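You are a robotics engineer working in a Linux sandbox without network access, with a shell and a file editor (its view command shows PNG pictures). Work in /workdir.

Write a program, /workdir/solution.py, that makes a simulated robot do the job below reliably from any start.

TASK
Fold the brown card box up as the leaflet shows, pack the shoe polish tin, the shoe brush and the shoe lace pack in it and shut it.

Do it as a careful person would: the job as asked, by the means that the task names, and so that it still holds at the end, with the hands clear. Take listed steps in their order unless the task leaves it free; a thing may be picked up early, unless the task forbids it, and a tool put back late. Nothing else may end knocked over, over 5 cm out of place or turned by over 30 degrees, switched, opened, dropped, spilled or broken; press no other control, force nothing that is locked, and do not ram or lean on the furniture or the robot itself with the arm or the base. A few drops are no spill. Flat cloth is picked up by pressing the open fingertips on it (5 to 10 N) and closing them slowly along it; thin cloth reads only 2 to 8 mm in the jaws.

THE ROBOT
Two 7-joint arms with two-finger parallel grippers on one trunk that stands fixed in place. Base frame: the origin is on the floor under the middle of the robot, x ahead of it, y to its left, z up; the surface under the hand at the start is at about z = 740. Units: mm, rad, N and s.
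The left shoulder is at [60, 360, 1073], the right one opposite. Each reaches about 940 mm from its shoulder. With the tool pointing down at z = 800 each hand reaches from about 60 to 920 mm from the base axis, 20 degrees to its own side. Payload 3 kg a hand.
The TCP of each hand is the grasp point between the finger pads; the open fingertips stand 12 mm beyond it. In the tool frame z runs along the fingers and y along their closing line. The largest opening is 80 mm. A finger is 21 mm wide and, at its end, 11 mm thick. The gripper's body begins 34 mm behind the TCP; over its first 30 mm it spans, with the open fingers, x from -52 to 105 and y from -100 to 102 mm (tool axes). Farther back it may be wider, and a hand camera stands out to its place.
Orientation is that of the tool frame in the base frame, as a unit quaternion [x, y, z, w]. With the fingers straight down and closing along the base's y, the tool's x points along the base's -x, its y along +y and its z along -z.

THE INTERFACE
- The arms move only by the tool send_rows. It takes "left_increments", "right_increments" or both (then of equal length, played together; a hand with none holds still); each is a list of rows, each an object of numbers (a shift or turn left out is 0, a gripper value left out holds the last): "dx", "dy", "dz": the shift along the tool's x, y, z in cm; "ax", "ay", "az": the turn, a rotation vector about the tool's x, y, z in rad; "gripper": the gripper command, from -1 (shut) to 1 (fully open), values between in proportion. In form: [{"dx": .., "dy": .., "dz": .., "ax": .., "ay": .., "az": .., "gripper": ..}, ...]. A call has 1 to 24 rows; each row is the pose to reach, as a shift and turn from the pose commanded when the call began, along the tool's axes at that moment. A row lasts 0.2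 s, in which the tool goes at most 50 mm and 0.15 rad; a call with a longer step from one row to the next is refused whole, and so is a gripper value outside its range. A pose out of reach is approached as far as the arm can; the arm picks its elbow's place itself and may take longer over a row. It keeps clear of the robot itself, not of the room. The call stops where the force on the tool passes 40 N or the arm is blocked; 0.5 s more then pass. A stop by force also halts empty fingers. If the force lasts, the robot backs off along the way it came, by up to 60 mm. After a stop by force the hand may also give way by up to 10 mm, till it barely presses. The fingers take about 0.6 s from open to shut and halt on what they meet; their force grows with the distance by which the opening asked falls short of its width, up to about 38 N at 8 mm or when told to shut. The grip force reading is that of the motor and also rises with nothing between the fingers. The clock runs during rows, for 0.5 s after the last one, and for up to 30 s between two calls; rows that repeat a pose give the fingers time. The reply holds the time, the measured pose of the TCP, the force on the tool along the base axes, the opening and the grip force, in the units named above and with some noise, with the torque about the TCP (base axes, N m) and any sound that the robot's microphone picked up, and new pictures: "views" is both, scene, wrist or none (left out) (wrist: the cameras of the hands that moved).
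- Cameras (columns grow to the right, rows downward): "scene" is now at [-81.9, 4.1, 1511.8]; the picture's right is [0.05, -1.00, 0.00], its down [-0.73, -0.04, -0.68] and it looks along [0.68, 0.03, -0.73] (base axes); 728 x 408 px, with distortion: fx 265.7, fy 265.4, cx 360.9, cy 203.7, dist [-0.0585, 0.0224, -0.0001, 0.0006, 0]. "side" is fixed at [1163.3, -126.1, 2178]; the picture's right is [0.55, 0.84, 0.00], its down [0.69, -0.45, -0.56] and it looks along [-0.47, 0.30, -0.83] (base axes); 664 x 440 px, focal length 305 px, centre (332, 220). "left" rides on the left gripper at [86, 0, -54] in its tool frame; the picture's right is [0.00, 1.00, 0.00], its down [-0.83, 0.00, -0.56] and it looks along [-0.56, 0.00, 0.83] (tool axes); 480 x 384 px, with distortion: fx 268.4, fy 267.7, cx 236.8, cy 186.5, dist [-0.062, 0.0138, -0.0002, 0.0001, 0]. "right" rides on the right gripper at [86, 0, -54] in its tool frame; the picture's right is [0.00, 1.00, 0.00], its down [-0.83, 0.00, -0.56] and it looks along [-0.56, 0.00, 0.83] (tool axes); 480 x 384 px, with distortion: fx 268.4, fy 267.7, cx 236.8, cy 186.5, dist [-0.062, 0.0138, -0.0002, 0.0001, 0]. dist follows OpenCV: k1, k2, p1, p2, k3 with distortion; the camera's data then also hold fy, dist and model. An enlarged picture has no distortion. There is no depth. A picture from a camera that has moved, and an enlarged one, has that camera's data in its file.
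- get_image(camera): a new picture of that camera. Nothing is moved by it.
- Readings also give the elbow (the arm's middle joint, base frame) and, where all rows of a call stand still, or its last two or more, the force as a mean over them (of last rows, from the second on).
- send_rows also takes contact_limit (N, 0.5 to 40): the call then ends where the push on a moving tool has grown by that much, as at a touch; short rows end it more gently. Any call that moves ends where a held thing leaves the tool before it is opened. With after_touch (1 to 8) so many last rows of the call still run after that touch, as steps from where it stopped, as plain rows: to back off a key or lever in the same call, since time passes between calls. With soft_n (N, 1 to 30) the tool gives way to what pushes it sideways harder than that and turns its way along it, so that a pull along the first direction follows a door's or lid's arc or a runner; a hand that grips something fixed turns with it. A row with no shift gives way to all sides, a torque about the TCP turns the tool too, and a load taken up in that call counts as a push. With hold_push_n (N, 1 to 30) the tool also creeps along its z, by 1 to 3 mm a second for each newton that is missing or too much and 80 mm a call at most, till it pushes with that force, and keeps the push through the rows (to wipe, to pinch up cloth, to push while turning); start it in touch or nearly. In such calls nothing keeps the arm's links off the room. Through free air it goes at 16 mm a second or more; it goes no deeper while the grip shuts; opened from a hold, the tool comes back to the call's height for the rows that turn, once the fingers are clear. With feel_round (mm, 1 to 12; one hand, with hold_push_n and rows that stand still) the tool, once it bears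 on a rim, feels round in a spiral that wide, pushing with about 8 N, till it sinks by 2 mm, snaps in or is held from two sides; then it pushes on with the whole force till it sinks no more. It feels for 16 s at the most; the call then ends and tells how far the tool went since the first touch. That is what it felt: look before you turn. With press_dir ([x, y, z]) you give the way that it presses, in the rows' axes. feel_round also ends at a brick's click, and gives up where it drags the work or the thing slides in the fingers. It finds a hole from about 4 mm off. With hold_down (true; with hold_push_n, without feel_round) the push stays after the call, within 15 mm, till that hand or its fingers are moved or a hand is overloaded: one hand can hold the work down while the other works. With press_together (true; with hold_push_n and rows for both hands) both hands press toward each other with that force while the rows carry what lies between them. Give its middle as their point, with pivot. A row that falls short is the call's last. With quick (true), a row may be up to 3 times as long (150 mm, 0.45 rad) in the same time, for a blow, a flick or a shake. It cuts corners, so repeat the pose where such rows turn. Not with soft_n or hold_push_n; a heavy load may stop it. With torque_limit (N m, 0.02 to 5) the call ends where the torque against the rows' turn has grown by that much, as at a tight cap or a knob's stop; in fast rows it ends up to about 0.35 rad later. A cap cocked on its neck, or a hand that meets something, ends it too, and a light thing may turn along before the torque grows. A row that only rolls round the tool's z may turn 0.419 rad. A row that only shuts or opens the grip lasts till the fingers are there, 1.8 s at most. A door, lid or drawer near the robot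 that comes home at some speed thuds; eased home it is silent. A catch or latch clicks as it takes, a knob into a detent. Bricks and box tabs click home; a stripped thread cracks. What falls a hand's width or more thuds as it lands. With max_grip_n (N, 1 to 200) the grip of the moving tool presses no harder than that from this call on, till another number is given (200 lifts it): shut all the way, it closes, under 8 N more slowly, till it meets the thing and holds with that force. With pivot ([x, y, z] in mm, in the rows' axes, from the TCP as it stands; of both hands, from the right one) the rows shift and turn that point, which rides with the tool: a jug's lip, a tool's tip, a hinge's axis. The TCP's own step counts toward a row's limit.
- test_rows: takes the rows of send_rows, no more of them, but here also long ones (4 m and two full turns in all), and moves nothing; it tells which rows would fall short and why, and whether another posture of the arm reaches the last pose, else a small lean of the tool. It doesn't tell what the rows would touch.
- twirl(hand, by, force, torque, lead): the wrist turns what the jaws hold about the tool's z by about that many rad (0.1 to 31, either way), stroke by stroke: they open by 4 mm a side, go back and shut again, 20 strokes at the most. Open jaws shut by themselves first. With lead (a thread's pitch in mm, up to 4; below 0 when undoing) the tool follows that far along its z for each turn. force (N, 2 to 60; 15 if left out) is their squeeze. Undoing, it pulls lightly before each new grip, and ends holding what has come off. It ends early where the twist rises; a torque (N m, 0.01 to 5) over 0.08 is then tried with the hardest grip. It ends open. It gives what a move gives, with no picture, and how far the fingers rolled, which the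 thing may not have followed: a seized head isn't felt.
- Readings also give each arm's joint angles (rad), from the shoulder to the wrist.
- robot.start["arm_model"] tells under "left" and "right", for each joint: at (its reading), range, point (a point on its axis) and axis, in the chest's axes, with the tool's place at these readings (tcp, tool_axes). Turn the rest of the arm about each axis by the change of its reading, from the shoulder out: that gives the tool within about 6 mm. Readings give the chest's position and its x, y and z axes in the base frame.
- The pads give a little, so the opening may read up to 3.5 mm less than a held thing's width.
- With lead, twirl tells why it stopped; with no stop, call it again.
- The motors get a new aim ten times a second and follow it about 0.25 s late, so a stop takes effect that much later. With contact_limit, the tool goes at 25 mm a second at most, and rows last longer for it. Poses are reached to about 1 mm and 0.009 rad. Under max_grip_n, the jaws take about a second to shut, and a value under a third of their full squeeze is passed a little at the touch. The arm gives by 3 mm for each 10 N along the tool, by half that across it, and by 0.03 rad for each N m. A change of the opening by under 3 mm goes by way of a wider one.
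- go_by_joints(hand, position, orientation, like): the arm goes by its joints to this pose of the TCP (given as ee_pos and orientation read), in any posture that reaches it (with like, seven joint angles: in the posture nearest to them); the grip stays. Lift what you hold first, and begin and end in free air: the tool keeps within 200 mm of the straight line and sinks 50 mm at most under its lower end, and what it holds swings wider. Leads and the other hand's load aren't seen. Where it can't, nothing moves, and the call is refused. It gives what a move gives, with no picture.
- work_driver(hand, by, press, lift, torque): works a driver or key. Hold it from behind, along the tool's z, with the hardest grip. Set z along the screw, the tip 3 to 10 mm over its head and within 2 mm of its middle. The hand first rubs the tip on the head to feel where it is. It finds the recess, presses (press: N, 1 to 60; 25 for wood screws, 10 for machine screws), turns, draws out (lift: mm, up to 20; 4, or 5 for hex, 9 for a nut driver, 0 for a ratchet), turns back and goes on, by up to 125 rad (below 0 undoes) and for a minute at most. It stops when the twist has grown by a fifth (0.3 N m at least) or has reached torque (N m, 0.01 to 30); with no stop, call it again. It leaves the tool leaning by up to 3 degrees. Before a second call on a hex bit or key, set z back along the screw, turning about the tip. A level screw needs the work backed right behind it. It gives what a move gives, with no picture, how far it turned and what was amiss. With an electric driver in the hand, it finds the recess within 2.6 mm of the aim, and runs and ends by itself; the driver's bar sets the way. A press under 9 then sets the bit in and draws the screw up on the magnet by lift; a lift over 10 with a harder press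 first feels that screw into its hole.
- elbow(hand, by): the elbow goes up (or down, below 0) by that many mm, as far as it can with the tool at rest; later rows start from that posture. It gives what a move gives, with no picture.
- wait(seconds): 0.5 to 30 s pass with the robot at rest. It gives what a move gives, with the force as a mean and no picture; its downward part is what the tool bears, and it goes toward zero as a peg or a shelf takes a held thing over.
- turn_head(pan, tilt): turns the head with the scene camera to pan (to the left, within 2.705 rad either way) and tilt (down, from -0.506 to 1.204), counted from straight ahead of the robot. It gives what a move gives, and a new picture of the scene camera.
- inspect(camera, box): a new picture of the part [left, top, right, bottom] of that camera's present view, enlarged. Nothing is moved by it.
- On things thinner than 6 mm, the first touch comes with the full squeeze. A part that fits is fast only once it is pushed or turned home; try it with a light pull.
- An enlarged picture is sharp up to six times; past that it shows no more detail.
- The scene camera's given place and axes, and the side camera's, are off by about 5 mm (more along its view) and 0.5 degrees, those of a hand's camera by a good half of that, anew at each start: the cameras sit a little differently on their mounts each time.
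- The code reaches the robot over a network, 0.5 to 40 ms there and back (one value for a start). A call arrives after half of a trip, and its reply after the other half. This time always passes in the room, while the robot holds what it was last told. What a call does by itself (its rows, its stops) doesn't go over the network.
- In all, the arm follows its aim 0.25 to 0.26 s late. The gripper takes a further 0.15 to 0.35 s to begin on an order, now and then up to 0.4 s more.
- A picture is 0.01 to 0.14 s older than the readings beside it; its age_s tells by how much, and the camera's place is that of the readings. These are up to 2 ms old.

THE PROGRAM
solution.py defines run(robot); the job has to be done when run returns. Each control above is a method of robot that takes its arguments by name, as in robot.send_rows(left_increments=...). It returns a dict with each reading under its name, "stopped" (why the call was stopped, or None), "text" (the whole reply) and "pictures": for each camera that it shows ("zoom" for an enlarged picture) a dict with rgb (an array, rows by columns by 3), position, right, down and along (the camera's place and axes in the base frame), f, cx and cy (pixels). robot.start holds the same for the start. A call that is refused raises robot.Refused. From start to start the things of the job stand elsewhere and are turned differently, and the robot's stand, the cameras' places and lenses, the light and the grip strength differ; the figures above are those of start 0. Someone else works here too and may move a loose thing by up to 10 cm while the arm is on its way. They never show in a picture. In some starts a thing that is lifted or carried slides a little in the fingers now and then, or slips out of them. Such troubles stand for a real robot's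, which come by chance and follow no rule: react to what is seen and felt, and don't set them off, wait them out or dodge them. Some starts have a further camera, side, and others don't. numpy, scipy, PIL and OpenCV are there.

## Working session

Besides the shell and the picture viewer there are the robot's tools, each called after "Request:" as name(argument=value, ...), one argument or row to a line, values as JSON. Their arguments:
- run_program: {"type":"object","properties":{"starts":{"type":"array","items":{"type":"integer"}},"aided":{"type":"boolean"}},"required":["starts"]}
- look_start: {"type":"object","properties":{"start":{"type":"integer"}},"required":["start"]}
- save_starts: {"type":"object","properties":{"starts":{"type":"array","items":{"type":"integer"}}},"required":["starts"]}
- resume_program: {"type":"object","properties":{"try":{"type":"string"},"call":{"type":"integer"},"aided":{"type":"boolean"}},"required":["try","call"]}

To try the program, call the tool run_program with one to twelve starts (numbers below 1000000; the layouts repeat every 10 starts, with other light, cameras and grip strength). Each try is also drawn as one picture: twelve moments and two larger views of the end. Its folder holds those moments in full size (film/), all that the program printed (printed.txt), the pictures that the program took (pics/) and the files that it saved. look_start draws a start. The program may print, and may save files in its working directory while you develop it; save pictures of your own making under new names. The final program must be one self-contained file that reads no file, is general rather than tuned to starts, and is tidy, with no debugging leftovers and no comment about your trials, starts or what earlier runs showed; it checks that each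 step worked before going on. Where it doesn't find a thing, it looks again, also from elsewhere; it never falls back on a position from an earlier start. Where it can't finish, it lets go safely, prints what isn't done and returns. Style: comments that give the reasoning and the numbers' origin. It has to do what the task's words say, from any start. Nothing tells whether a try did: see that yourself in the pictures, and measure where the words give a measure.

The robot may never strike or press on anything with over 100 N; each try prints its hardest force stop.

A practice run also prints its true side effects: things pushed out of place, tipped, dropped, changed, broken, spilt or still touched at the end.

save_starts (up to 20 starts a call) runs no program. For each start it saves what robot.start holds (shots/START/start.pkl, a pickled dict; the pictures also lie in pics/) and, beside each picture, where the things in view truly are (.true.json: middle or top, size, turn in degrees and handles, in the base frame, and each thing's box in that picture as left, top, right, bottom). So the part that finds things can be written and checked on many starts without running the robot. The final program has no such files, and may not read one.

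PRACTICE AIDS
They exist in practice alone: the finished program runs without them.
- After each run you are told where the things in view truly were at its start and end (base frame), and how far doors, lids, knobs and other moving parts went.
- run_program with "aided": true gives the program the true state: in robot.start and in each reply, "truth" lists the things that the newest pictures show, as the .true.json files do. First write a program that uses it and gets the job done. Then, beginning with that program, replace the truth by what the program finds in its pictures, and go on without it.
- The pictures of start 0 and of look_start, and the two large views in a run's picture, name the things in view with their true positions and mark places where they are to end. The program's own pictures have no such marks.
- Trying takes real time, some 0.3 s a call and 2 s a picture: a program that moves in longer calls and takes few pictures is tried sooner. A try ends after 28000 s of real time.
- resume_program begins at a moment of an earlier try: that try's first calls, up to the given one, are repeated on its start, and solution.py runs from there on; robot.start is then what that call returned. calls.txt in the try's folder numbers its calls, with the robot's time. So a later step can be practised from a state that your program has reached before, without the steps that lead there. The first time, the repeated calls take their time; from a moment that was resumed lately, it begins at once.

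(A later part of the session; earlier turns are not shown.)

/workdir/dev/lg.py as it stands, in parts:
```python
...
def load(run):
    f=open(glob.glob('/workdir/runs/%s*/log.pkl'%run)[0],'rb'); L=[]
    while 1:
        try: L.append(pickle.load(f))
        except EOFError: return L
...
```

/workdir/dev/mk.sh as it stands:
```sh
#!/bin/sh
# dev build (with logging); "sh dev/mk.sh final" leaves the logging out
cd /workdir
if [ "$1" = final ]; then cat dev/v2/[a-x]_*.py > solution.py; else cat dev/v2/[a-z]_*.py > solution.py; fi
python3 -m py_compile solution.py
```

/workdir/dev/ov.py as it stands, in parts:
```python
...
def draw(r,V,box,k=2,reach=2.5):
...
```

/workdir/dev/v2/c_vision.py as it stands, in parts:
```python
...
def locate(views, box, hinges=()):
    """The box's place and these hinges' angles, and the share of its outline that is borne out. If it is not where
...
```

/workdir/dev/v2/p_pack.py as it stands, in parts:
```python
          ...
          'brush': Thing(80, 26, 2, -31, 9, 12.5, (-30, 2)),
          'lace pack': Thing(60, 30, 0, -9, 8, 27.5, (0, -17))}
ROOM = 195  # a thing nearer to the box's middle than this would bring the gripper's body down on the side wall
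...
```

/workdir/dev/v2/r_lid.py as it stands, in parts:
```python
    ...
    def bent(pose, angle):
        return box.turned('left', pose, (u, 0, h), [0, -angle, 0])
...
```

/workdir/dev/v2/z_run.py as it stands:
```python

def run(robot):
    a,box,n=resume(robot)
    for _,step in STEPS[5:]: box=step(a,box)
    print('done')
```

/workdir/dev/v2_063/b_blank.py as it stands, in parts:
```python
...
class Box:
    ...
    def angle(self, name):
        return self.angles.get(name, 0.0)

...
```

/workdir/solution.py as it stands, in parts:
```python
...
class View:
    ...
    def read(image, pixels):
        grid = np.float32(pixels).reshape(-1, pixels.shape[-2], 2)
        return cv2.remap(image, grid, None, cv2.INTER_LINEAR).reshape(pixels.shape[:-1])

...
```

```bash
cd /workdir; python3 dev/lg.py 065_start25 186 222 things | grep -v 'pick\|find\|fetch' | cut -c1-150 | grep 'make_room:[78]\|rise_and_look:4\|put_in\|carry'| sed 's/lac\[ 1[0-9][0-9].*//'; grep 'NOTE\|flaps\|spot' runs/065_start25/dev.txt | sed 's/LfE.*RiW=[^ ]*//' | cut -c1-200 | tail -16; cat > /tmp/o1.py <<'EOF'
import sys; sys.path.insert(0,'/workdir/dev'); from ov import *; import lg
run='065_start25'; L=lg.load(run)
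n=[n for n,name,c,kw,r in L if c and c[0].startswith('check_flaps') and kw.get('views')][0]
m=[n for n,name,c,kw,r in L if c and 'clear_sides' in str(c[:2]) and kw.get('views')][0]
r,V,b,args=load(run,n); b=b.bent({'right wing':89,'tuck':100}); f,s=S.locate(V,b,['right wing']); print(s,f.angle('right wing'))
ims=draw(r,V,f,2); r,V,b,args=load(run,m); ims+=[cv2.resize(r['pictures']['right']['rgb'][:,:,::-1],None,fx=2,fy=2)]
cv2.imwrite('/tmp/o.png',cv2.resize(np.hstack(ims),None,fx=.7,fy=.7,interpolation=cv2.INTER_AREA))
EOF
python3 /tmp/o1.py
```

```text
190 make_room:7 R-1,-26,20 g0 | box592,-7 y1 pol[-2. 12. 11.]/-102 bru[  22. -302.   11.]/-76 
191 make_room:8 R-1,-12,22 g0 | box592,-7 y1 pol[-2. 38. 11.]/-98 bru[  22. -302.   11.]/-76 
193 rise_and_look:4 R-1,-13,102 g80 | box592,-7 y1 pol[-2. 38. 11.]/-98 bru[  22. -302.   11.]/-76 
199 carry:2 R-3,-53,87 g26 | box592,-7 y1 pol[-2. 38. 11.]/-98 bru[ -3. -53.  89.]/-179 
200 carry:2 R-2,-27,87 g26 | box592,-7 y1 pol[-2. 38. 11.]/-98 bru[ -1. -27.  88.]/-179 
201 carry:2 R-1,-28,72 g26 | box592,-7 y1 pol[-2. 38. 11.]/-98 bru[ -1. -28.  73.]/-179 
202 carry:2 R-2,-28,15 g26 | box592,-7 y1 pol[-2. 38. 11.]/-98 bru[ -1. -28.  16.]/-179 
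203 put_in:22 R-2,-28,15 g34 | box592,-7 y1 pol[-2. 38. 11.]/-98 bru[ -1. -28.  13.]/-179 
205 rise_and_look:4 R-2,-29,102 g80 | box592,-7 y1 pol[-2. 38. 11.]/-98 bru[ -1. -28.  13.]/-179 
211 make_room:7 R-2,2,20 g0 | box592,-7 y1 pol[-2. 38. 11.]/-98 bru[ -1. -28.  13.]/-179 
212 make_room:8 R-3,-6,22 g0 | box592,-7 y1 pol[-2. 38. 11.]/-98 bru[ -3. -38.  13.]/178 
214 rise_and_look:4 R-2,-5,103 g80 | box592,-7 y1 pol[-2. 38. 11.]/-98 bru[ -3. -38.  13.]/178 
220 carry:2 R-3,-32,87 g29 | box592,-7 y1 pol[-2. 38. 11.]/-98 bru[ -3. -38.  13.]/178 lac[ -6. -32.  87.]/-180
221 carry:2 R-4,-6,87 g29 | box592,-7 y1 pol[-2. 38. 11.]/-98 bru[ -3. -38.  13.]/178 lac[-6. -6. 87.]/-180
222 carry:2 R-3,-6,73 g29 | box592,-7 y1 pol[-2. 38. 11.]/-98 bru[ -3. -38.  13.]/178 lac[-6. -6. 73.]/-180
[186] spot brush [ 617.9 -309.2  106. ] [  17.2 -303.1] true ([619.0, -309.0, 751.0], -75.0)
[195] spot brush [ 618.2 -307.4  104. ] [  19.4 -301.5] true ([619.0, -309.0, 751.0], -75.0)
[205] spot brush [595. -35.   2.] [  1.8 -28.6] true ([591.0, -35.0, 753.0], -178.0)
[205] spot lace pack None None true ([727.0, -329.0, 749.0], -82.0)
[206] spot lace pack None None true ([727.0, -329.0, 749.0], -82.0)
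[206] spot lace pack None None true ([727.0, -329.0, 749.0], -82.0)
[207] spot lace pack [ 728.3 -329.6   98. ] [ 129.3 -325.7] true ([727.0, -329.0, 749.0], -82.0)
[216] spot lace pack [ 726.1 -326.5   98. ] [ 127.2 -322.7] true ([727.0, -329.0, 749.0], -82.0)
[226] spot lace pack [590.2 -12.9   1. ] [-2.2 -6.6] true ([587.0, -13.0, 751.0], -179.0)
[227] spot tin [584.  25.   0.] [-8.2 31.6] true ([589.0, 31.0, 751.0], -97.0)
[227] spot brush None None true ([590.0, -45.0, 753.0], 179.0)
[227] spot lace pack [593.8  -7.8 177. ] [ 0.8 -1.4] true ([587.0, -13.0, 751.0], -179.0)
[227] spot tin [590.  30.   0.] [-2.1 36.5] true ([589.0, 31.0, 751.0], -97.0)
[227] spot brush None None true ([590.0, -45.0, 753.0], 179.0)
[227] spot lace pack [593.5 -15.9   1. ] [ 0.5 -9.4] true ([587.0, -13.0, 751.0], -179.0)
[258] t623 ['check_flaps:7', 'shut_lid:5'] 2.5s box [590.5  -4.4] y-1.0 q0.83 err [-0.5  0.6] -0.0 fW=86(?) bW=84(84) tuck=99(99)  RLidw=85(89)
0.8723404255319149 85.78636067274331
```

View /tmp/o.png

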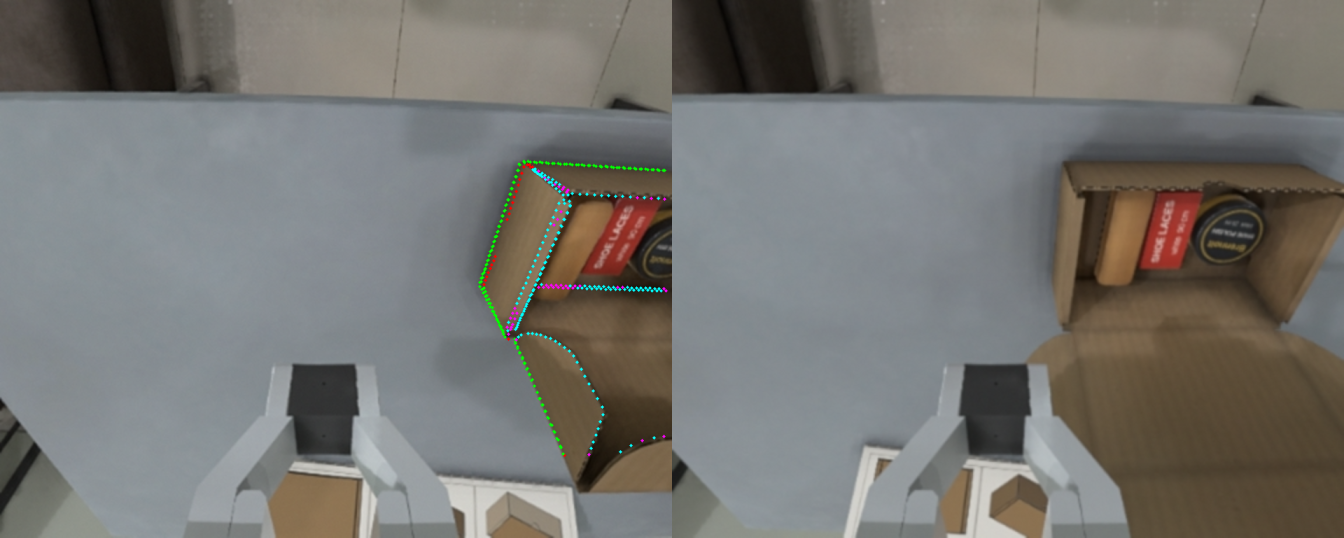

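```bash
cd /workdir && sed -i "s/27.5, (0, -17))/27.5, (0, -20))/" dev/v2/p_pack.py && cp dev/z_run_full.py dev/v2/z_run.py && sh dev/mk.sh && python3 dev/fake.py 0 2>&1 | tail -2 | cut -c1-200; sh dev/mk.sh final; wc solution.py; awk 'length>120{print FILENAME":"FNR}' solution.py; grep -n -i 'print(\|open(\|pickle\|truth\|trial\|start [0-9]\|debug\|todo' solution.py; python3 - <<'EOF'
import ast,re
s=open('/workdir/solution.py').read(); t=ast.parse(s)
names=[n.name for n in ast.walk(t) if isinstance(n,(ast.FunctionDef,ast.ClassDef))]+[x.id for n in t.body if isinstance(n,ast.Assign) for tt in n.targets for x in ast.walk(tt) if isinstance(x,ast.Name)]
print('unused:',[n for n in set(names) if len(re.findall(r'\b%s\b'%n,s))<2])
for f in ast.walk(t):
    if isinstance(f,ast.FunctionDef):
        st={x.id for x in ast.walk(f) if isinstance(x,ast.Name) and isinstance(x.ctx,ast.Store)}|{a.arg for a in f.args.args}
        ld={x.id for x in ast.walk(f) if isinstance(x,ast.Name) and isinstance(x.ctx,ast.Load)}
        if st-ld-{'_','self'}: print(f.name,st-ld-{'_','self'})
EOF
```

```text
Stopped: the right wing or the tuck flap does not stay folded. Not done: fold in the right wing and the tuck flap, and shut the lid.
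calls 288 pictures 48 time 609.9999999999997
 1489 10470 74783 solution.py
453:    def moved(trial):
454:        panels = build(trial).panels()
1477:            print('The %s hand cannot withdraw: %s' % (hand, refusal))
1487:            print('Stopped: %s. Not done: %s.' % (trouble, '; '.join(task for task, _ in STEPS[number:])))
1489:    print('The box is folded, packed and shut.')
unused: ['run']
```

```bash
cd /workdir && sed -i 's/def moved(trial):/def moved(guess):/; s/panels = build(trial).panels()/panels = build(guess).panels()/' dev/v2/c_vision.py && sh dev/mk.sh final && grep -c trial solution.py; md5sum solution.py; cp solution.py dev/final_066.py
```

```text
0
8623865e5bef56417385ebe56b1b0e31  solution.py
```

Request:
run_program(
  starts=[100,101,102,103,104,105,106,107,108,109],
)

```text
start 100: the program ran to its end; ended at 628 s after 263 calls; force stops 0; side effects: none; picture: runs/066_start100/film.png
truly, at the start (base frame, mm): brown card box middle [659.0, 35.0, 741.0], turned -127.0 degrees; shoe polish tin middle [605.0, 292.0, 749.0], turned -121.0 degrees; brown card box inside top [662.0, 33.0, 742.0], turned -127.0 degrees; shoe brush middle [641.0, -268.0, 751.0], turned -54.0 degrees; shoe lace pack middle [736.0, -251.0, 749.0], turned -92.0 degrees; brown card box right inner wall middle [561.0, -95.0, 741.0], turned to -0.0 degrees (shut 90.0, open 0.0); brown card box right wall top middle [578.0, -73.0, 741.0], turned to -0.0 degrees (shut 90.0, open 0.0); brown card box right back ear middle [658.0, -88.0, 741.0], turned to 0.0 degrees (shut 90.0, open 0.0); brown card box right outer wall middle [595.0, -50.0, 741.0], turned to -0.0 degrees (shut 90.0, open 0.0); brown card box right lid wing middle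 [723.0, -127.0, 741.0], turned to 0.0 degrees (shut 90.0, open 0.0); brown card box right front ear middle [541.0, -1.0, 741.0], turned to -0.0 degrees (shut 90.0, open 0.0); brown card box left front ear middle [660.0, 158.0, 741.0], turned to -0.0 degrees (shut 90.0, open 0.0); brown card box front wall middle [600.0, 80.0, 741.0], turned to 0.0 degrees (shut 90.0, open 0.0); brown card box back wall middle [719.0, -10.0, 741.0], turned to -0.0 degrees (shut 90.0, open 0.0); brown card box lid middle [777.0, -53.0, 741.0], turned to -0.0 degrees (shut 90.0, open 0.0); brown card box left outer wall middle [723.0, 121.0, 741.0], turned to -0.0 degrees (shut 90.0, open 0.0)
truly, at the end (base frame, mm): brown card box middle [592.0, 33.0, 741.0], turned -91.0 degrees; shoe polish tin middle [594.0, 72.0, 751.0], turned -118.0 degrees; brown card box inside top [596.0, 33.0, 742.0], turned -91.0 degrees; shoe brush middle [595.0, -11.0, 753.0], turned 180.0 degrees; shoe lace pack middle [586.0, 25.0, 751.0], turned 179.0 degrees; brown card box right wall top middle [591.0, -45.0, 793.0], turned to 86.7 degrees (shut 90.0, open 0.0); brown card box right back ear middle [618.0, -46.0, 765.0], turned to 89.4 degrees (shut 90.0, open 0.0); brown card box right outer wall middle [591.0, -48.0, 767.0], turned to 89.5 degrees (shut 90.0, open 0.0); brown card box right inner wall middle [591.0, -42.0, 768.0], turned to 92.5 degrees (shut 90.0, open 0.0); brown card box right lid wing middle [590.0, -39.0, 772.0], turned to 88.8 degrees (shut 90.0, open 0.0); brown card box left wall top middle [593.0, 112.0, 793.0], turned to 89.7 degrees (shut 90.0, open 0.0); brown card box right front ear middle [561.0, -45.0, 767.0], turned to 89.4 degrees (shut 90.0, open 0.0); brown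 card box left outer wall middle [593.0, 114.0, 767.0], turned to 89.5 degrees (shut 90.0, open 0.0); brown card box left front ear middle [563.0, 113.0, 767.0], turned to 89.4 degrees (shut 90.0, open 0.0); brown card box left lid wing middle [593.0, 106.0, 772.0], turned to 88.8 degrees (shut 90.0, open 0.0); brown card box left inner wall middle [593.0, 109.0, 768.0], turned to 89.5 degrees (shut 90.0, open 0.0)
truly, parts that move: brown card box right inner wall turns from 90 (shut) to 0 (open) degrees: -0 at the start, -0 to 108.2 on the way, 92.5 at the end; brown card box right wall top turns from 90 (shut) to 0 (open) degrees: -0 at the start, -0.5 to 88.1 on the way, 86.7 at the end; brown card box right back ear turns from 90 (shut) to 0 (open) degrees: 0 at the start, -1.1 to 154.3 on the way, 89.4 at the end; brown card box right outer wall turns from 90 (shut) to 0 (open) degrees: -0 at the start, -2.1 to 90.7 on the way, 89.5 at the end; brown card box right lid wing turns from 90 (shut) to 0 (open) degrees: 0 at the start, 0 to 155.5 on the way, 88.8 at the end; brown card box right front ear turns from 90 (shut) to 0 (open) degrees: -0 at the start, -2.5 to 157.8 on the way, 89.4 at the end; brown card box left front ear turns from 90 (shut) to 0 (open) degrees: -0 at the start, -2.5 to 157.6 on the way, 89.4 at the end; brown card box front wall turns from 90 (shut) to 0 (open) degrees: 0 at the start, 0 to 138.6 on the way, 85.6 at the end
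The box is folded, packed and shut.

start 101: the program ran to its end; ended at 629 s after 266 calls; force stops 0; side effects: none; picture: runs/066_start101/film.png
truly, at the start (base frame, mm): brown card box middle [640.0, 74.0, 741.0], turned -71.0 degrees; shoe polish tin middle [625.0, 293.0, 749.0], turned -71.0 degrees; brown card box inside top [644.0, 75.0, 742.0], turned -71.0 degrees; shoe brush middle [624.0, -272.0, 751.0], turned -96.0 degrees; shoe lace pack middle [733.0, -318.0, 749.0], turned -86.0 degrees; brown card box left back ear middle [678.0, 191.0, 741.0], turned to 0.0 degrees (shut 90.0, open 0.0); brown card box left wall top middle [597.0, 202.0, 741.0], turned to -0.0 degrees (shut 90.0, open 0.0); brown card box left inner wall middle [588.0, 228.0, 741.0], turned to -0.0 degrees (shut 90.0, open 0.0); brown card box left outer wall middle [606.0, 175.0, 741.0], turned to -0.0 degrees (shut 90.0, open 0.0); brown card box left lid wing middle [753.0, 208.0, 741.0], turned to 0.0 degrees (shut 90.0, open 0.0); brown card box left front ear middle [540.0, 145.0, 741.0], turned to -0.0 degrees (shut 90.0, open 0.0); brown card box back wall middle [711.0, 97.0, 741.0], turned to -0.0 degrees (shut 90.0, open 0.0); brown card box right front ear middle [603.0, -44.0, 741.0], turned to -0.0 degrees (shut 90.0, open 0.0); brown card box right inner wall middle [692.0, -81.0, 741.0], turned to -0.0 degrees (shut 90.0, open 0.0); brown card box lid middle [781.0, 121.0, 741.0], turned to -0.0 degrees (shut 90.0, open 0.0); brown card box right wall top middle [684.0, -55.0, 741.0], turned to -0.0 degrees (shut 90.0, open 0.0)
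truly, at the end (base frame, mm): brown card box middle [594.0, -26.0, 741.0], turned -90.0 degrees; shoe polish tin middle [592.0, 13.0, 751.0], turned -70.0 degrees; brown card box inside top [598.0, -26.0, 742.0], turned -90.0 degrees; shoe brush middle [596.0, -69.0, 753.0], turned 179.0 degrees; shoe lace pack middle [587.0, -34.0, 751.0], turned 179.0 degrees; brown card box right wall top middle [593.0, -105.0, 793.0], turned to 87.3 degrees (shut 90.0, open 0.0); brown card box right back ear middle [621.0, -105.0, 765.0], turned to 89.4 degrees (shut 90.0, open 0.0); brown card box right outer wall middle [593.0, -107.0, 767.0], turned to 89.5 degrees (shut 90.0, open 0.0); brown card box right lid wing middle [595.0, -98.0, 772.0], turned to 90.8 degrees (shut 90.0, open 0.0); brown card box right inner wall middle [593.0, -102.0, 768.0], turned to 91.9 degrees (shut 90.0, open 0.0); brown card box right front ear middle [564.0, -105.0, 767.0], turned to 89.4 degrees (shut 90.0, open 0.0); brown card box left wall top middle [595.0, 53.0, 793.0], turned to 90.1 degrees (shut 90.0, open 0.0); brown card box left outer wall middle [595.0, 55.0, 767.0], turned to 89.5 degrees (shut 90.0, open 0.0); brown card box left front ear middle [565.0, 53.0, 767.0], turned to 89.4 degrees (shut 90.0, open 0.0); brown card box left lid wing middle [596.0, 47.0, 772.0], turned to 88.8 degrees (shut 90.0, open 0.0); brown card box left inner wall middle [595.0, 50.0, 768.0], turned to 89.1 degrees (shut 90.0, open 0.0)
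truly, parts that move: brown card box left back ear turns from 90 (shut) to 0 (open) degrees: 0 at the start, -4.1 to 152.8 on the way, 89.3 at the end; brown card box left wall top turns from 90 (shut) to 0 (open) degrees: -0 at the start, -0.4 to 92.3 on the way, 90.1 at the end; brown card box left inner wall turns from 90 (shut) to 0 (open) degrees: -0 at the start, -0 to 99.8 on the way, 89.1 at the end; brown card box left outer wall turns from 90 (shut) to 0 (open) degrees: -0 at the start, -2 to 90.6 on the way, 89.5 at the end; brown card box left lid wing turns from 90 (shut) to 0 (open) degrees: 0 at the start, -1.4 to 162 on the way, 88.8 at the end; brown card box left front ear turns from 90 (shut) to 0 (open) degrees: -0 at the start, -1.5 to 156.9 on the way, 89.4 at the end; brown card box back wall turns from 90 (shut) to 0 (open) degrees: -0 at the start, -0 to 89.5 on the way, 89.5 at the end; brown card box right front ear turns from 90 (shut) to 0 (open) degrees: -0 at the start, -1.5 to 155.7 on the way, 89.4 at the end
The box is folded, packed and shut.

start 102: the program ran to its end; ended at 598 s after 241 calls; force stops 1, the hardest at 40 N; side effects: none; picture: runs/066_start102/film.png
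truly, at the start (base frame, mm): brown card box middle [638.0, 65.0, 741.0], turned -61.0 degrees; shoe polish tin middle [667.0, 319.0, 749.0], turned -68.0 degrees; brown card box inside top [642.0, 67.0, 742.0], turned -61.0 degrees; shoe brush middle [610.0, -318.0, 751.0], turned -91.0 degrees; shoe lace pack middle [732.0, -312.0, 749.0], turned -77.0 degrees; brown card box left inner wall middle [558.0, 207.0, 741.0], turned to -0.0 degrees (shut 90.0, open 0.0); brown card box left wall top middle [572.0, 183.0, 741.0], turned to -0.0 degrees (shut 90.0, open 0.0); brown card box left outer wall middle [586.0, 158.0, 741.0], turned to -0.0 degrees (shut 90.0, open 0.0); brown card box left back ear middle [653.0, 187.0, 741.0], turned to 0.0 degrees (shut 90.0, open 0.0); brown card box left front ear middle [526.0, 116.0, 741.0], turned to -0.0 degrees (shut 90.0, open 0.0); brown card box left lid wing middle [723.0, 218.0, 741.0], turned to 0.0 degrees (shut 90.0, open 0.0); brown card box right front ear middle [623.0, -57.0, 741.0], turned to -0.0 degrees (shut 90.0, open 0.0); brown card box back wall middle [703.0, 102.0, 741.0], turned to -0.0 degrees (shut 90.0, open 0.0); brown card box lid middle [767.0, 138.0, 741.0], turned to -0.0 degrees (shut 90.0, open 0.0); brown card box front wall middle [574.0, 29.0, 741.0], turned to 0.0 degrees (shut 90.0, open 0.0); brown card box right inner wall middle [718.0, -77.0, 741.0], turned to -0.0 degrees (shut 90.0, open 0.0)
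truly, at the end (base frame, mm): brown card box middle [592.0, -2.0, 741.0], turned -89.0 degrees; shoe polish tin middle [667.0, 319.0, 749.0], turned -68.0 degrees; brown card box inside top [596.0, -2.0, 742.0], turned -89.0 degrees; shoe brush middle [610.0, -318.0, 751.0], turned -91.0 degrees; shoe lace pack middle [732.0, -312.0, 749.0], turned -77.0 degrees; brown card box right wall top middle [594.0, -81.0, 793.0], turned to 86.8 degrees (shut 90.0, open 0.0); brown card box right front ear middle [565.0, -82.0, 767.0], turned to 89.4 degrees (shut 90.0, open 0.0); brown card box right inner wall middle [594.0, -78.0, 768.0], turned to 92.4 degrees (shut 90.0, open 0.0); brown card box right outer wall middle [594.0, -83.0, 767.0], turned to 89.4 degrees (shut 90.0, open 0.0); brown card box right lid wing middle [652.0, -93.0, 841.0], turned to 1.1 degrees (shut 90.0, open 0.0); brown card box right back ear middle [624.0, -80.0, 767.0], turned to 89.3 degrees (shut 90.0, open 0.0); brown card box front wall middle [542.0, -3.0, 767.0], turned to 85.8 degrees (shut 90.0, open 0.0); brown card box lid middle [650.0, -1.0, 840.0], turned to 0.1 degrees (shut 90.0, open 0.0); brown card box tuck flap middle [656.0, -1.0, 910.0], turned to -0.0 degrees (shut 90.0, open 0.0); brown card box back wall middle [643.0, -1.0, 767.0], turned to 84.7 degrees (shut 90.0, open 0.0); brown card box left wall top middle [591.0, 77.0, 793.0], turned to 95.1 degrees (shut 90.0, open 0.0)
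truly, parts that move: brown card box left inner wall turns from 90 (shut) to 0 (open) degrees: -0 at the start, -0 to 106.9 on the way, 84 at the end; brown card box left wall top turns from 90 (shut) to 0 (open) degrees: -0 at the start, -0.4 to 96.7 on the way, 95.1 at the end; brown card box left outer wall turns from 90 (shut) to 0 (open) degrees: -0 at the start, -2.9 to 90.5 on the way, 89.4 at the end; brown card box left back ear turns from 90 (shut) to 0 (open) degrees: 0 at the start, -3.6 to 153.5 on the way, 89.3 at the end; brown card box left front ear turns from 90 (shut) to 0 (open) degrees: -0 at the start, -5.1 to 154.4 on the way, 89.4 at the end; brown card box left lid wing turns from 90 (shut) to 0 (open) degrees: 0 at the start, -1.3 to 0.2 on the way, -1.1 at the end; brown card box right front ear turns from 90 (shut) to 0 (open) degrees: -0 at the start, -5.1 to 155.8 on the way, 89.4 at the end; brown card box back wall turns from 90 (shut) to 0 (open) degrees: -0 at the start, -0 to 84.8 on the way, 84.7 at the end
Stopped: the tab of the left wall does not click in. Not done: raise and roll in the side walls; pack the tin; pack the brush; pack the lace pack; fold in the left wing; fold in the right wing and the tuck flap, and shut the lid.

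start 103: the program ran to its end; ended at 676 s after 289 calls; force stops 0; side effects: none; picture: runs/066_start103/film.png
truly, at the start (base frame, mm): brown card box middle [647.0, 76.0, 741.0], turned -110.0 degrees; shoe polish tin middle [619.0, 326.0, 749.0], turned -111.0 degrees; brown card box inside top [651.0, 75.0, 742.0], turned -110.0 degrees; shoe brush middle [657.0, -292.0, 751.0], turned -103.0 degrees; shoe lace pack middle [726.0, -321.0, 749.0], turned -86.0 degrees; brown card box left front ear middle [612.0, 194.0, 741.0], turned to -0.0 degrees (shut 90.0, open 0.0); brown card box front wall middle [577.0, 101.0, 741.0], turned to 0.0 degrees (shut 90.0, open 0.0); brown card box left outer wall middle [683.0, 177.0, 741.0], turned to -0.0 degrees (shut 90.0, open 0.0); brown card box left wall top middle [692.0, 204.0, 741.0], turned to -0.0 degrees (shut 90.0, open 0.0); brown card box left inner wall middle [701.0, 230.0, 741.0], turned to -0.0 degrees (shut 90.0, open 0.0); brown card box right inner wall middle [592.0, -77.0, 741.0], turned to -0.0 degrees (shut 90.0, open 0.0); brown card box right front ear middle [545.0, 7.0, 741.0], turned to -0.0 degrees (shut 90.0, open 0.0); brown card box right wall top middle [602.0, -51.0, 741.0], turned to -0.0 degrees (shut 90.0, open 0.0); brown card box left back ear middle [749.0, 145.0, 741.0], turned to 0.0 degrees (shut 90.0, open 0.0); brown card box right outer wall middle [611.0, -25.0, 741.0], turned to -0.0 degrees (shut 90.0, open 0.0); brown card box back wall middle [717.0, 51.0, 741.0], turned to -0.0 degrees (shut 90.0, open 0.0)
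truly, at the end (base frame, mm): brown card box middle [592.0, -5.0, 741.0], turned -90.0 degrees; shoe polish tin middle [597.0, 32.0, 751.0], turned -116.0 degrees; brown card box inside top [596.0, -5.0, 742.0], turned -90.0 degrees; shoe brush middle [596.0, -51.0, 753.0], turned 178.0 degrees; shoe lace pack middle [592.0, -13.0, 751.0], turned 180.0 degrees; brown card box right wall top middle [592.0, -84.0, 793.0], turned to 87.1 degrees (shut 90.0, open 0.0); brown card box right back ear middle [620.0, -84.0, 766.0], turned to 89.4 degrees (shut 90.0, open 0.0); brown card box right outer wall middle [592.0, -86.0, 767.0], turned to 89.5 degrees (shut 90.0, open 0.0); brown card box right lid wing middle [593.0, -78.0, 772.0], turned to 88.8 degrees (shut 90.0, open 0.0); brown card box right inner wall middle [592.0, -81.0, 768.0], turned to 92.1 degrees (shut 90.0, open 0.0); brown card box right front ear middle [562.0, -84.0, 767.0], turned to 89.4 degrees (shut 90.0, open 0.0); brown card box left wall top middle [593.0, 73.0, 793.0], turned to 90.2 degrees (shut 90.0, open 0.0); brown card box left outer wall middle [593.0, 76.0, 767.0], turned to 89.4 degrees (shut 90.0, open 0.0); brown card box left front ear middle [563.0, 73.0, 767.0], turned to 89.4 degrees (shut 90.0, open 0.0); brown card box left lid wing middle [594.0, 68.0, 772.0], turned to 88.8 degrees (shut 90.0, open 0.0); brown card box left inner wall middle [593.0, 71.0, 768.0], turned to 89.0 degrees (shut 90.0, open 0.0)
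truly, parts that move: brown card box left front ear turns from 90 (shut) to 0 (open) degrees: -0 at the start, -2.1 to 158 on the way, 89.4 at the end; brown card box front wall turns from 90 (shut) to 0 (open) degrees: 0 at the start, 0 to 138.4 on the way, 84.9 at the end; brown card box left outer wall turns from 90 (shut) to 0 (open) degrees: -0 at the start, -2 to 90.7 on the way, 89.4 at the end; brown card box left wall top turns from 90 (shut) to 0 (open) degrees: -0 at the start, -0.3 to 92.4 on the way, 90.2 at the end; brown card box left inner wall turns from 90 (shut) to 0 (open) degrees: -0 at the start, -0 to 103.7 on the way, 89 at the end; brown card box right inner wall turns from 90 (shut) to 0 (open) degrees: -0 at the start, -0 to 114.6 on the way, 92.1 at the end; brown card box right front ear turns from 90 (shut) to 0 (open) degrees: -0 at the start, -2.1 to 154.9 on the way, 89.4 at the end; brown card box right wall top turns from 90 (shut) to 0 (open) degrees: -0 at the start, -0.4 to 88.7 on the way, 87.1 at the end
The box is folded, packed and shut.

start 104: the program ran to its end; ended at 633 s after 266 calls; force stops 0; side effects: none; picture: runs/066_start104/film.png
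truly, at the start (base frame, mm): brown card box middle [645.0, 62.0, 741.0], turned -66.0 degrees; shoe polish tin middle [640.0, 306.0, 749.0], turned -111.0 degrees; brown card box inside top [649.0, 63.0, 742.0], turned -66.0 degrees; shoe brush middle [627.0, -278.0, 751.0], turned -88.0 degrees; shoe lace pack middle [725.0, -288.0, 749.0], turned -90.0 degrees; brown card box left inner wall middle [580.0, 211.0, 741.0], turned to -0.0 degrees (shut 90.0, open 0.0); brown card box left wall top middle [591.0, 186.0, 741.0], turned to -0.0 degrees (shut 90.0, open 0.0); brown card box left outer wall middle [602.0, 160.0, 741.0], turned to -0.0 degrees (shut 90.0, open 0.0); brown card box left back ear middle [672.0, 182.0, 741.0], turned to 0.0 degrees (shut 90.0, open 0.0); brown card box left front ear middle [538.0, 123.0, 741.0], turned to -0.0 degrees (shut 90.0, open 0.0); brown card box left lid wing middle [745.0, 205.0, 741.0], turned to 0.0 degrees (shut 90.0, open 0.0); brown card box right front ear middle [618.0, -58.0, 741.0], turned to -0.0 degrees (shut 90.0, open 0.0); brown card box back wall middle [713.0, 91.0, 741.0], turned to -0.0 degrees (shut 90.0, open 0.0); brown card box right inner wall middle [710.0, -88.0, 741.0], turned to -0.0 degrees (shut 90.0, open 0.0); brown card box right wall top middle [699.0, -62.0, 741.0], turned to -0.0 degrees (shut 90.0, open 0.0); brown card box front wall middle [577.0, 32.0, 741.0], turned to 0.0 degrees (shut 90.0, open 0.0)
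truly, at the end (base frame, mm): brown card box middle [594.0, 12.0, 741.0], turned -90.0 degrees; shoe polish tin middle [588.0, 50.0, 751.0], turned -98.0 degrees; brown card box inside top [598.0, 12.0, 742.0], turned -90.0 degrees; shoe brush middle [596.0, -31.0, 753.0], turned 179.0 degrees; shoe lace pack middle [593.0, 4.0, 751.0], turned -180.0 degrees; brown card box right wall top middle [595.0, -67.0, 793.0], turned to 87.6 degrees (shut 90.0, open 0.0); brown card box right back ear middle [622.0, -67.0, 765.0], turned to 89.4 degrees (shut 90.0, open 0.0); brown card box right outer wall middle [595.0, -69.0, 767.0], turned to 89.5 degrees (shut 90.0, open 0.0); brown card box right inner wall middle [595.0, -64.0, 768.0], turned to 91.6 degrees (shut 90.0, open 0.0); brown card box right lid wing middle [594.0, -61.0, 772.0], turned to 88.8 degrees (shut 90.0, open 0.0); brown card box right front ear middle [565.0, -67.0, 767.0], turned to 89.4 degrees (shut 90.0, open 0.0); brown card box left wall top middle [594.0, 91.0, 793.0], turned to 90.5 degrees (shut 90.0, open 0.0); brown card box left outer wall middle [594.0, 93.0, 767.0], turned to 89.5 degrees (shut 90.0, open 0.0); brown card box left front ear middle [564.0, 90.0, 767.0], turned to 89.4 degrees (shut 90.0, open 0.0); brown card box left lid wing middle [593.0, 85.0, 772.0], turned to 88.8 degrees (shut 90.0, open 0.0); brown card box left inner wall middle [594.0, 88.0, 768.0], turned to 88.7 degrees (shut 90.0, open 0.0)
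truly, parts that move: brown card box left inner wall turns from 90 (shut) to 0 (open) degrees: -0 at the start, -0 to 108.6 on the way, 88.7 at the end; brown card box left wall top turns from 90 (shut) to 0 (open) degrees: -0 at the start, -0.5 to 92.1 on the way, 90.5 at the end; brown card box left outer wall turns from 90 (shut) to 0 (open) degrees: -0 at the start, -2.1 to 90.6 on the way, 89.5 at the end; brown card box left back ear turns from 90 (shut) to 0 (open) degrees: 0 at the start, -3.7 to 152.3 on the way, 89.3 at the end; brown card box left front ear turns from 90 (shut) to 0 (open) degrees: -0 at the start, -2.6 to 154.9 on the way, 89.4 at the end; brown card box left lid wing turns from 90 (shut) to 0 (open) degrees: 0 at the start, -1.2 to 164.2 on the way, 88.8 at the end; brown card box right front ear turns from 90 (shut) to 0 (open) degrees: -0 at the start, -2.6 to 155.8 on the way, 89.4 at the end; brown card box back wall turns from 90 (shut) to 0 (open) degrees: -0 at the start, -0 to 91.5 on the way, 91.5 at the end
The box is folded, packed and shut.

start 105: the program ran to its end; ended at 636 s after 265 calls; force stops 0; side effects: none; picture: runs/066_start105/film.png
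truly, at the start (base frame, mm): brown card box middle [631.0, -54.0, 741.0], turned -103.0 degrees; shoe polish tin middle [666.0, 297.0, 749.0], turned -101.0 degrees; brown card box inside top [635.0, -55.0, 742.0], turned -103.0 degrees; shoe brush middle [619.0, -309.0, 751.0], turned -75.0 degrees; shoe lace pack middle [727.0, -329.0, 749.0], turned -82.0 degrees; brown card box right inner wall middle [594.0, -212.0, 741.0], turned to -0.0 degrees (shut 90.0, open 0.0); brown card box right wall top middle [600.0, -185.0, 741.0], turned to -0.0 degrees (shut 90.0, open 0.0); brown card box right front ear middle [537.0, -134.0, 741.0], turned to -0.0 degrees (shut 90.0, open 0.0); brown card box right outer wall middle [606.0, -158.0, 741.0], turned to -0.0 degrees (shut 90.0, open 0.0); brown card box left front ear middle [583.0, 59.0, 741.0], turned to -0.0 degrees (shut 90.0, open 0.0); brown card box left inner wall middle [668.0, 105.0, 741.0], turned to -0.0 degrees (shut 90.0, open 0.0); brown card box left wall top middle [662.0, 78.0, 741.0], turned to -0.0 degrees (shut 90.0, open 0.0); brown card box left outer wall middle [655.0, 50.0, 741.0], turned to -0.0 degrees (shut 90.0, open 0.0); brown card box right back ear middle [679.0, -167.0, 741.0], turned to 0.0 degrees (shut 90.0, open 0.0); brown card box front wall middle [559.0, -37.0, 741.0], turned to 0.0 degrees (shut 90.0, open 0.0); brown card box left back ear middle [724.0, 26.0, 741.0], turned to 0.0 degrees (shut 90.0, open 0.0)
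truly, at the end (base frame, mm): brown card box middle [590.0, -5.0, 741.0], turned -88.0 degrees; shoe polish tin middle [588.0, 32.0, 751.0], turned -97.0 degrees; brown card box inside top [594.0, -5.0, 742.0], turned -88.0 degrees; shoe brush middle [594.0, -49.0, 753.0], turned -178.0 degrees; shoe lace pack middle [590.0, -13.0, 751.0], turned -178.0 degrees; brown card box right wall top middle [593.0, -84.0, 793.0], turned to 86.7 degrees (shut 90.0, open 0.0); brown card box right back ear middle [620.0, -83.0, 765.0], turned to 89.4 degrees (shut 90.0, open 0.0); brown card box right outer wall middle [593.0, -86.0, 767.0], turned to 89.5 degrees (shut 90.0, open 0.0); brown card box right inner wall middle [593.0, -81.0, 768.0], turned to 92.5 degrees (shut 90.0, open 0.0); brown card box right lid wing middle [592.0, -78.0, 772.0], turned to 88.8 degrees (shut 90.0, open 0.0); brown card box right front ear middle [563.0, -85.0, 767.0], turned to 89.4 degrees (shut 90.0, open 0.0); brown card box left wall top middle [588.0, 73.0, 793.0], turned to 88.9 degrees (shut 90.0, open 0.0); brown card box left outer wall middle [588.0, 76.0, 767.0], turned to 89.5 degrees (shut 90.0, open 0.0); brown card box left front ear middle [558.0, 72.0, 767.0], turned to 89.4 degrees (shut 90.0, open 0.0); brown card box left lid wing middle [587.0, 67.0, 772.0], turned to 88.8 degrees (shut 90.0, open 0.0); brown card box left inner wall middle [588.0, 70.0, 768.0], turned to 90.3 degrees (shut 90.0, open 0.0)
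truly, parts that move: brown card box right inner wall turns from 90 (shut) to 0 (open) degrees: -0 at the start, -0 to 109.5 on the way, 92.5 at the end; brown card box right wall top turns from 90 (shut) to 0 (open) degrees: -0 at the start, -0.3 to 87.9 on the way, 86.7 at the end; brown card box right front ear turns from 90 (shut) to 0 (open) degrees: -0 at the start, -3.7 to 154.6 on the way, 89.4 at the end; brown card box right outer wall turns from 90 (shut) to 0 (open) degrees: -0 at the start, -1.6 to 90.8 on the way, 89.5 at the end; brown card box left front ear turns from 90 (shut) to 0 (open) degrees: -0 at the start, -3.7 to 157.1 on the way, 89.4 at the end; brown card box left inner wall turns from 90 (shut) to 0 (open) degrees: -0 at the start, -0 to 108.9 on the way, 90.3 at the end; brown card box left wall top turns from 90 (shut) to 0 (open) degrees: -0 at the start, -0.5 to 92.3 on the way, 88.9 at the end; brown card box left outer wall turns from 90 (shut) to 0 (open) degrees: -0 at the start, -2 to 90.6 on the way, 89.5 at the end
The box is folded, packed and shut.

start 106: the program ran to its end; ended at 641 s after 268 calls; force stops 0; side effects: none; picture: runs/066_start106/film.png
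truly, at the start (base frame, mm): brown card box middle [654.0, 24.0, 741.0], turned -62.0 degrees; shoe polish tin middle [661.0, 277.0, 749.0], turned -99.0 degrees; brown card box inside top [657.0, 26.0, 742.0], turned -62.0 degrees; shoe brush middle [640.0, -274.0, 751.0], turned -59.0 degrees; shoe lace pack middle [740.0, -285.0, 749.0], turned -90.0 degrees; brown card box left inner wall middle [578.0, 168.0, 741.0], turned to -0.0 degrees (shut 90.0, open 0.0); brown card box left wall top middle [591.0, 144.0, 741.0], turned to -0.0 degrees (shut 90.0, open 0.0); brown card box left outer wall middle [604.0, 119.0, 741.0], turned to -0.0 degrees (shut 90.0, open 0.0); brown card box left back ear middle [672.0, 145.0, 741.0], turned to 0.0 degrees (shut 90.0, open 0.0); brown card box left front ear middle [543.0, 78.0, 741.0], turned to -0.0 degrees (shut 90.0, open 0.0); brown card box left lid wing middle [744.0, 174.0, 741.0], turned to 0.0 degrees (shut 90.0, open 0.0); brown card box right front ear middle [635.0, -98.0, 741.0], turned to -0.0 degrees (shut 90.0, open 0.0); brown card box back wall middle [720.0, 58.0, 741.0], turned to -0.0 degrees (shut 90.0, open 0.0); brown card box right inner wall middle [729.0, -121.0, 741.0], turned to -0.0 degrees (shut 90.0, open 0.0); brown card box right wall top middle [716.0, -96.0, 741.0], turned to -0.0 degrees (shut 90.0, open 0.0); brown card box front wall middle [588.0, -11.0, 741.0], turned to 0.0 degrees (shut 90.0, open 0.0)
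truly, at the end (base frame, mm): brown card box middle [593.0, 5.0, 741.0], turned -88.0 degrees; shoe polish tin middle [589.0, 42.0, 751.0], turned -95.0 degrees; brown card box inside top [597.0, 5.0, 742.0], turned -88.0 degrees; shoe brush middle [596.0, -40.0, 753.0], turned -175.0 degrees; shoe lace pack middle [589.0, -4.0, 751.0], turned -177.0 degrees; brown card box right wall top middle [596.0, -74.0, 793.0], turned to 86.3 degrees (shut 90.0, open 0.0); brown card box right back ear middle [623.0, -73.0, 765.0], turned to 89.4 degrees (shut 90.0, open 0.0); brown card box right outer wall middle [596.0, -76.0, 767.0], turned to 89.5 degrees (shut 90.0, open 0.0); brown card box right inner wall middle [596.0, -71.0, 768.0], turned to 92.9 degrees (shut 90.0, open 0.0); brown card box right lid wing middle [595.0, -68.0, 772.0], turned to 90.0 degrees (shut 90.0, open 0.0); brown card box right front ear middle [566.0, -75.0, 767.0], turned to 89.4 degrees (shut 90.0, open 0.0); brown card box left wall top middle [590.0, 84.0, 793.0], turned to 89.0 degrees (shut 90.0, open 0.0); brown card box left outer wall middle [589.0, 86.0, 767.0], turned to 89.5 degrees (shut 90.0, open 0.0); brown card box left front ear middle [560.0, 82.0, 767.0], turned to 89.4 degrees (shut 90.0, open 0.0); brown card box left lid wing middle [589.0, 78.0, 772.0], turned to 88.8 degrees (shut 90.0, open 0.0); brown card box left inner wall middle [590.0, 81.0, 768.0], turned to 90.2 degrees (shut 90.0, open 0.0)
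truly, parts that move: brown card box left inner wall turns from 90 (shut) to 0 (open) degrees: -0 at the start, -0 to 106.3 on the way, 90.2 at the end; brown card box left wall top turns from 90 (shut) to 0 (open) degrees: -0 at the start, -0.4 to 91.6 on the way, 89 at the end; brown card box left outer wall turns from 90 (shut) to 0 (open) degrees: -0 at the start, -1.4 to 90.6 on the way, 89.5 at the end; brown card box left back ear turns from 90 (shut) to 0 (open) degrees: 0 at the start, -3.5 to 150.5 on the way, 89.3 at the end; brown card box left front ear turns from 90 (shut) to 0 (open) degrees: -0 at the start, -2.2 to 157.9 on the way, 89.4 at the end; brown card box left lid wing turns from 90 (shut) to 0 (open) degrees: 0 at the start, -1.5 to 162.1 on the way, 88.8 at the end; brown card box right front ear turns from 90 (shut) to 0 (open) degrees: -0 at the start, -2.2 to 156.4 on the way, 89.4 at the end; brown card box back wall turns from 90 (shut) to 0 (open) degrees: -0 at the start, -0 to 91.5 on the way, 91.5 at the end
The box is folded, packed and shut.

start 107: the program ran to its end; ended at 635 s after 266 calls; force stops 0; side effects: none; picture: runs/066_start107/film.png
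truly, at the start (base frame, mm): brown card box middle [633.0, -49.0, 741.0], turned -105.0 degrees; shoe polish tin middle [669.0, 330.0, 749.0], turned -91.0 degrees; brown card box inside top [637.0, -50.0, 742.0], turned -105.0 degrees; shoe brush middle [623.0, -312.0, 751.0], turned -101.0 degrees; shoe lace pack middle [736.0, -328.0, 749.0], turned -91.0 degrees; brown card box left front ear middle [588.0, 66.0, 741.0], turned to -0.0 degrees (shut 90.0, open 0.0); brown card box left inner wall middle [674.0, 109.0, 741.0], turned to -0.0 degrees (shut 90.0, open 0.0); brown card box left wall top middle [667.0, 82.0, 741.0], turned to -0.0 degrees (shut 90.0, open 0.0); brown card box left outer wall middle [660.0, 55.0, 741.0], turned to -0.0 degrees (shut 90.0, open 0.0); brown card box front wall middle [561.0, -30.0, 741.0], turned to 0.0 degrees (shut 90.0, open 0.0); brown card box right inner wall middle [592.0, -206.0, 741.0], turned to -0.0 degrees (shut 90.0, open 0.0); brown card box right wall top middle [599.0, -180.0, 741.0], turned to -0.0 degrees (shut 90.0, open 0.0); brown card box right outer wall middle [606.0, -152.0, 741.0], turned to -0.0 degrees (shut 90.0, open 0.0); brown card box left back ear middle [729.0, 29.0, 741.0], turned to 0.0 degrees (shut 90.0, open 0.0); brown card box right front ear middle [538.0, -126.0, 741.0], turned to -0.0 degrees (shut 90.0, open 0.0); brown card box right back ear middle [679.0, -163.0, 741.0], turned to 0.0 degrees (shut 90.0, open 0.0)
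truly, at the end (base frame, mm): brown card box middle [582.0, 9.0, 741.0], turned -89.0 degrees; shoe polish tin middle [585.0, 46.0, 751.0], turned -97.0 degrees; brown card box inside top [586.0, 9.0, 742.0], turned -89.0 degrees; shoe brush middle [585.0, -37.0, 753.0], turned -176.0 degrees; shoe lace pack middle [581.0, -1.0, 751.0], turned -179.0 degrees; brown card box right lid wing middle [585.0, -64.0, 818.0], turned to 89.0 degrees (shut 90.0, open 0.0); brown card box right wall top middle [583.0, -70.0, 793.0], turned to 87.4 degrees (shut 90.0, open 0.0); brown card box right back ear middle [610.0, -70.0, 765.0], turned to 89.4 degrees (shut 90.0, open 0.0); brown card box left lid wing middle [583.0, 81.0, 818.0], turned to 89.3 degrees (shut 90.0, open 0.0); brown card box right outer wall middle [583.0, -72.0, 767.0], turned to 89.5 degrees (shut 90.0, open 0.0); brown card box right inner wall middle [583.0, -67.0, 768.0], turned to 91.8 degrees (shut 90.0, open 0.0); brown card box left wall top middle [581.0, 87.0, 793.0], turned to 89.7 degrees (shut 90.0, open 0.0); brown card box right front ear middle [554.0, -70.0, 767.0], turned to 89.4 degrees (shut 90.0, open 0.0); brown card box left outer wall middle [581.0, 90.0, 767.0], turned to 89.5 degrees (shut 90.0, open 0.0); brown card box tuck flap middle [548.0, 8.0, 857.0], turned to 72.6 degrees (shut 90.0, open 0.0); brown card box left front ear middle [552.0, 87.0, 767.0], turned to 89.4 degrees (shut 90.0, open 0.0)
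truly, parts that move: brown card box left front ear turns from 90 (shut) to 0 (open) degrees: -0 at the start, -2.6 to 156.3 on the way, 89.4 at the end; brown card box left inner wall turns from 90 (shut) to 0 (open) degrees: -0 at the start, -0 to 108.9 on the way, 89.5 at the end; brown card box left wall top turns from 90 (shut) to 0 (open) degrees: -0 at the start, -0.2 to 92.6 on the way, 89.7 at the end; brown card box left outer wall turns from 90 (shut) to 0 (open) degrees: -0 at the start, -2.1 to 90.6 on the way, 89.5 at the end; brown card box front wall turns from 90 (shut) to 0 (open) degrees: 0 at the start, 0 to 138.7 on the way, 85.8 at the end; brown card box right inner wall turns from 90 (shut) to 0 (open) degrees: -0 at the start, -0 to 110.4 on the way, 91.8 at the end; brown card box right wall top turns from 90 (shut) to 0 (open) degrees: -0 at the start, -0.4 to 88.7 on the way, 87.4 at the end; brown card box right outer wall turns from 90 (shut) to 0 (open) degrees: -0 at the start, -1.7 to 90.8 on the way, 89.5 at the end
Stopped: the lid is not seen to be shut. Not done: fold in the right wing and the tuck flap, and shut the lid.

start 108: the program ran to its end; ended at 655 s after 270 calls; force stops 0; side effects: none; picture: runs/066_start108/film.png
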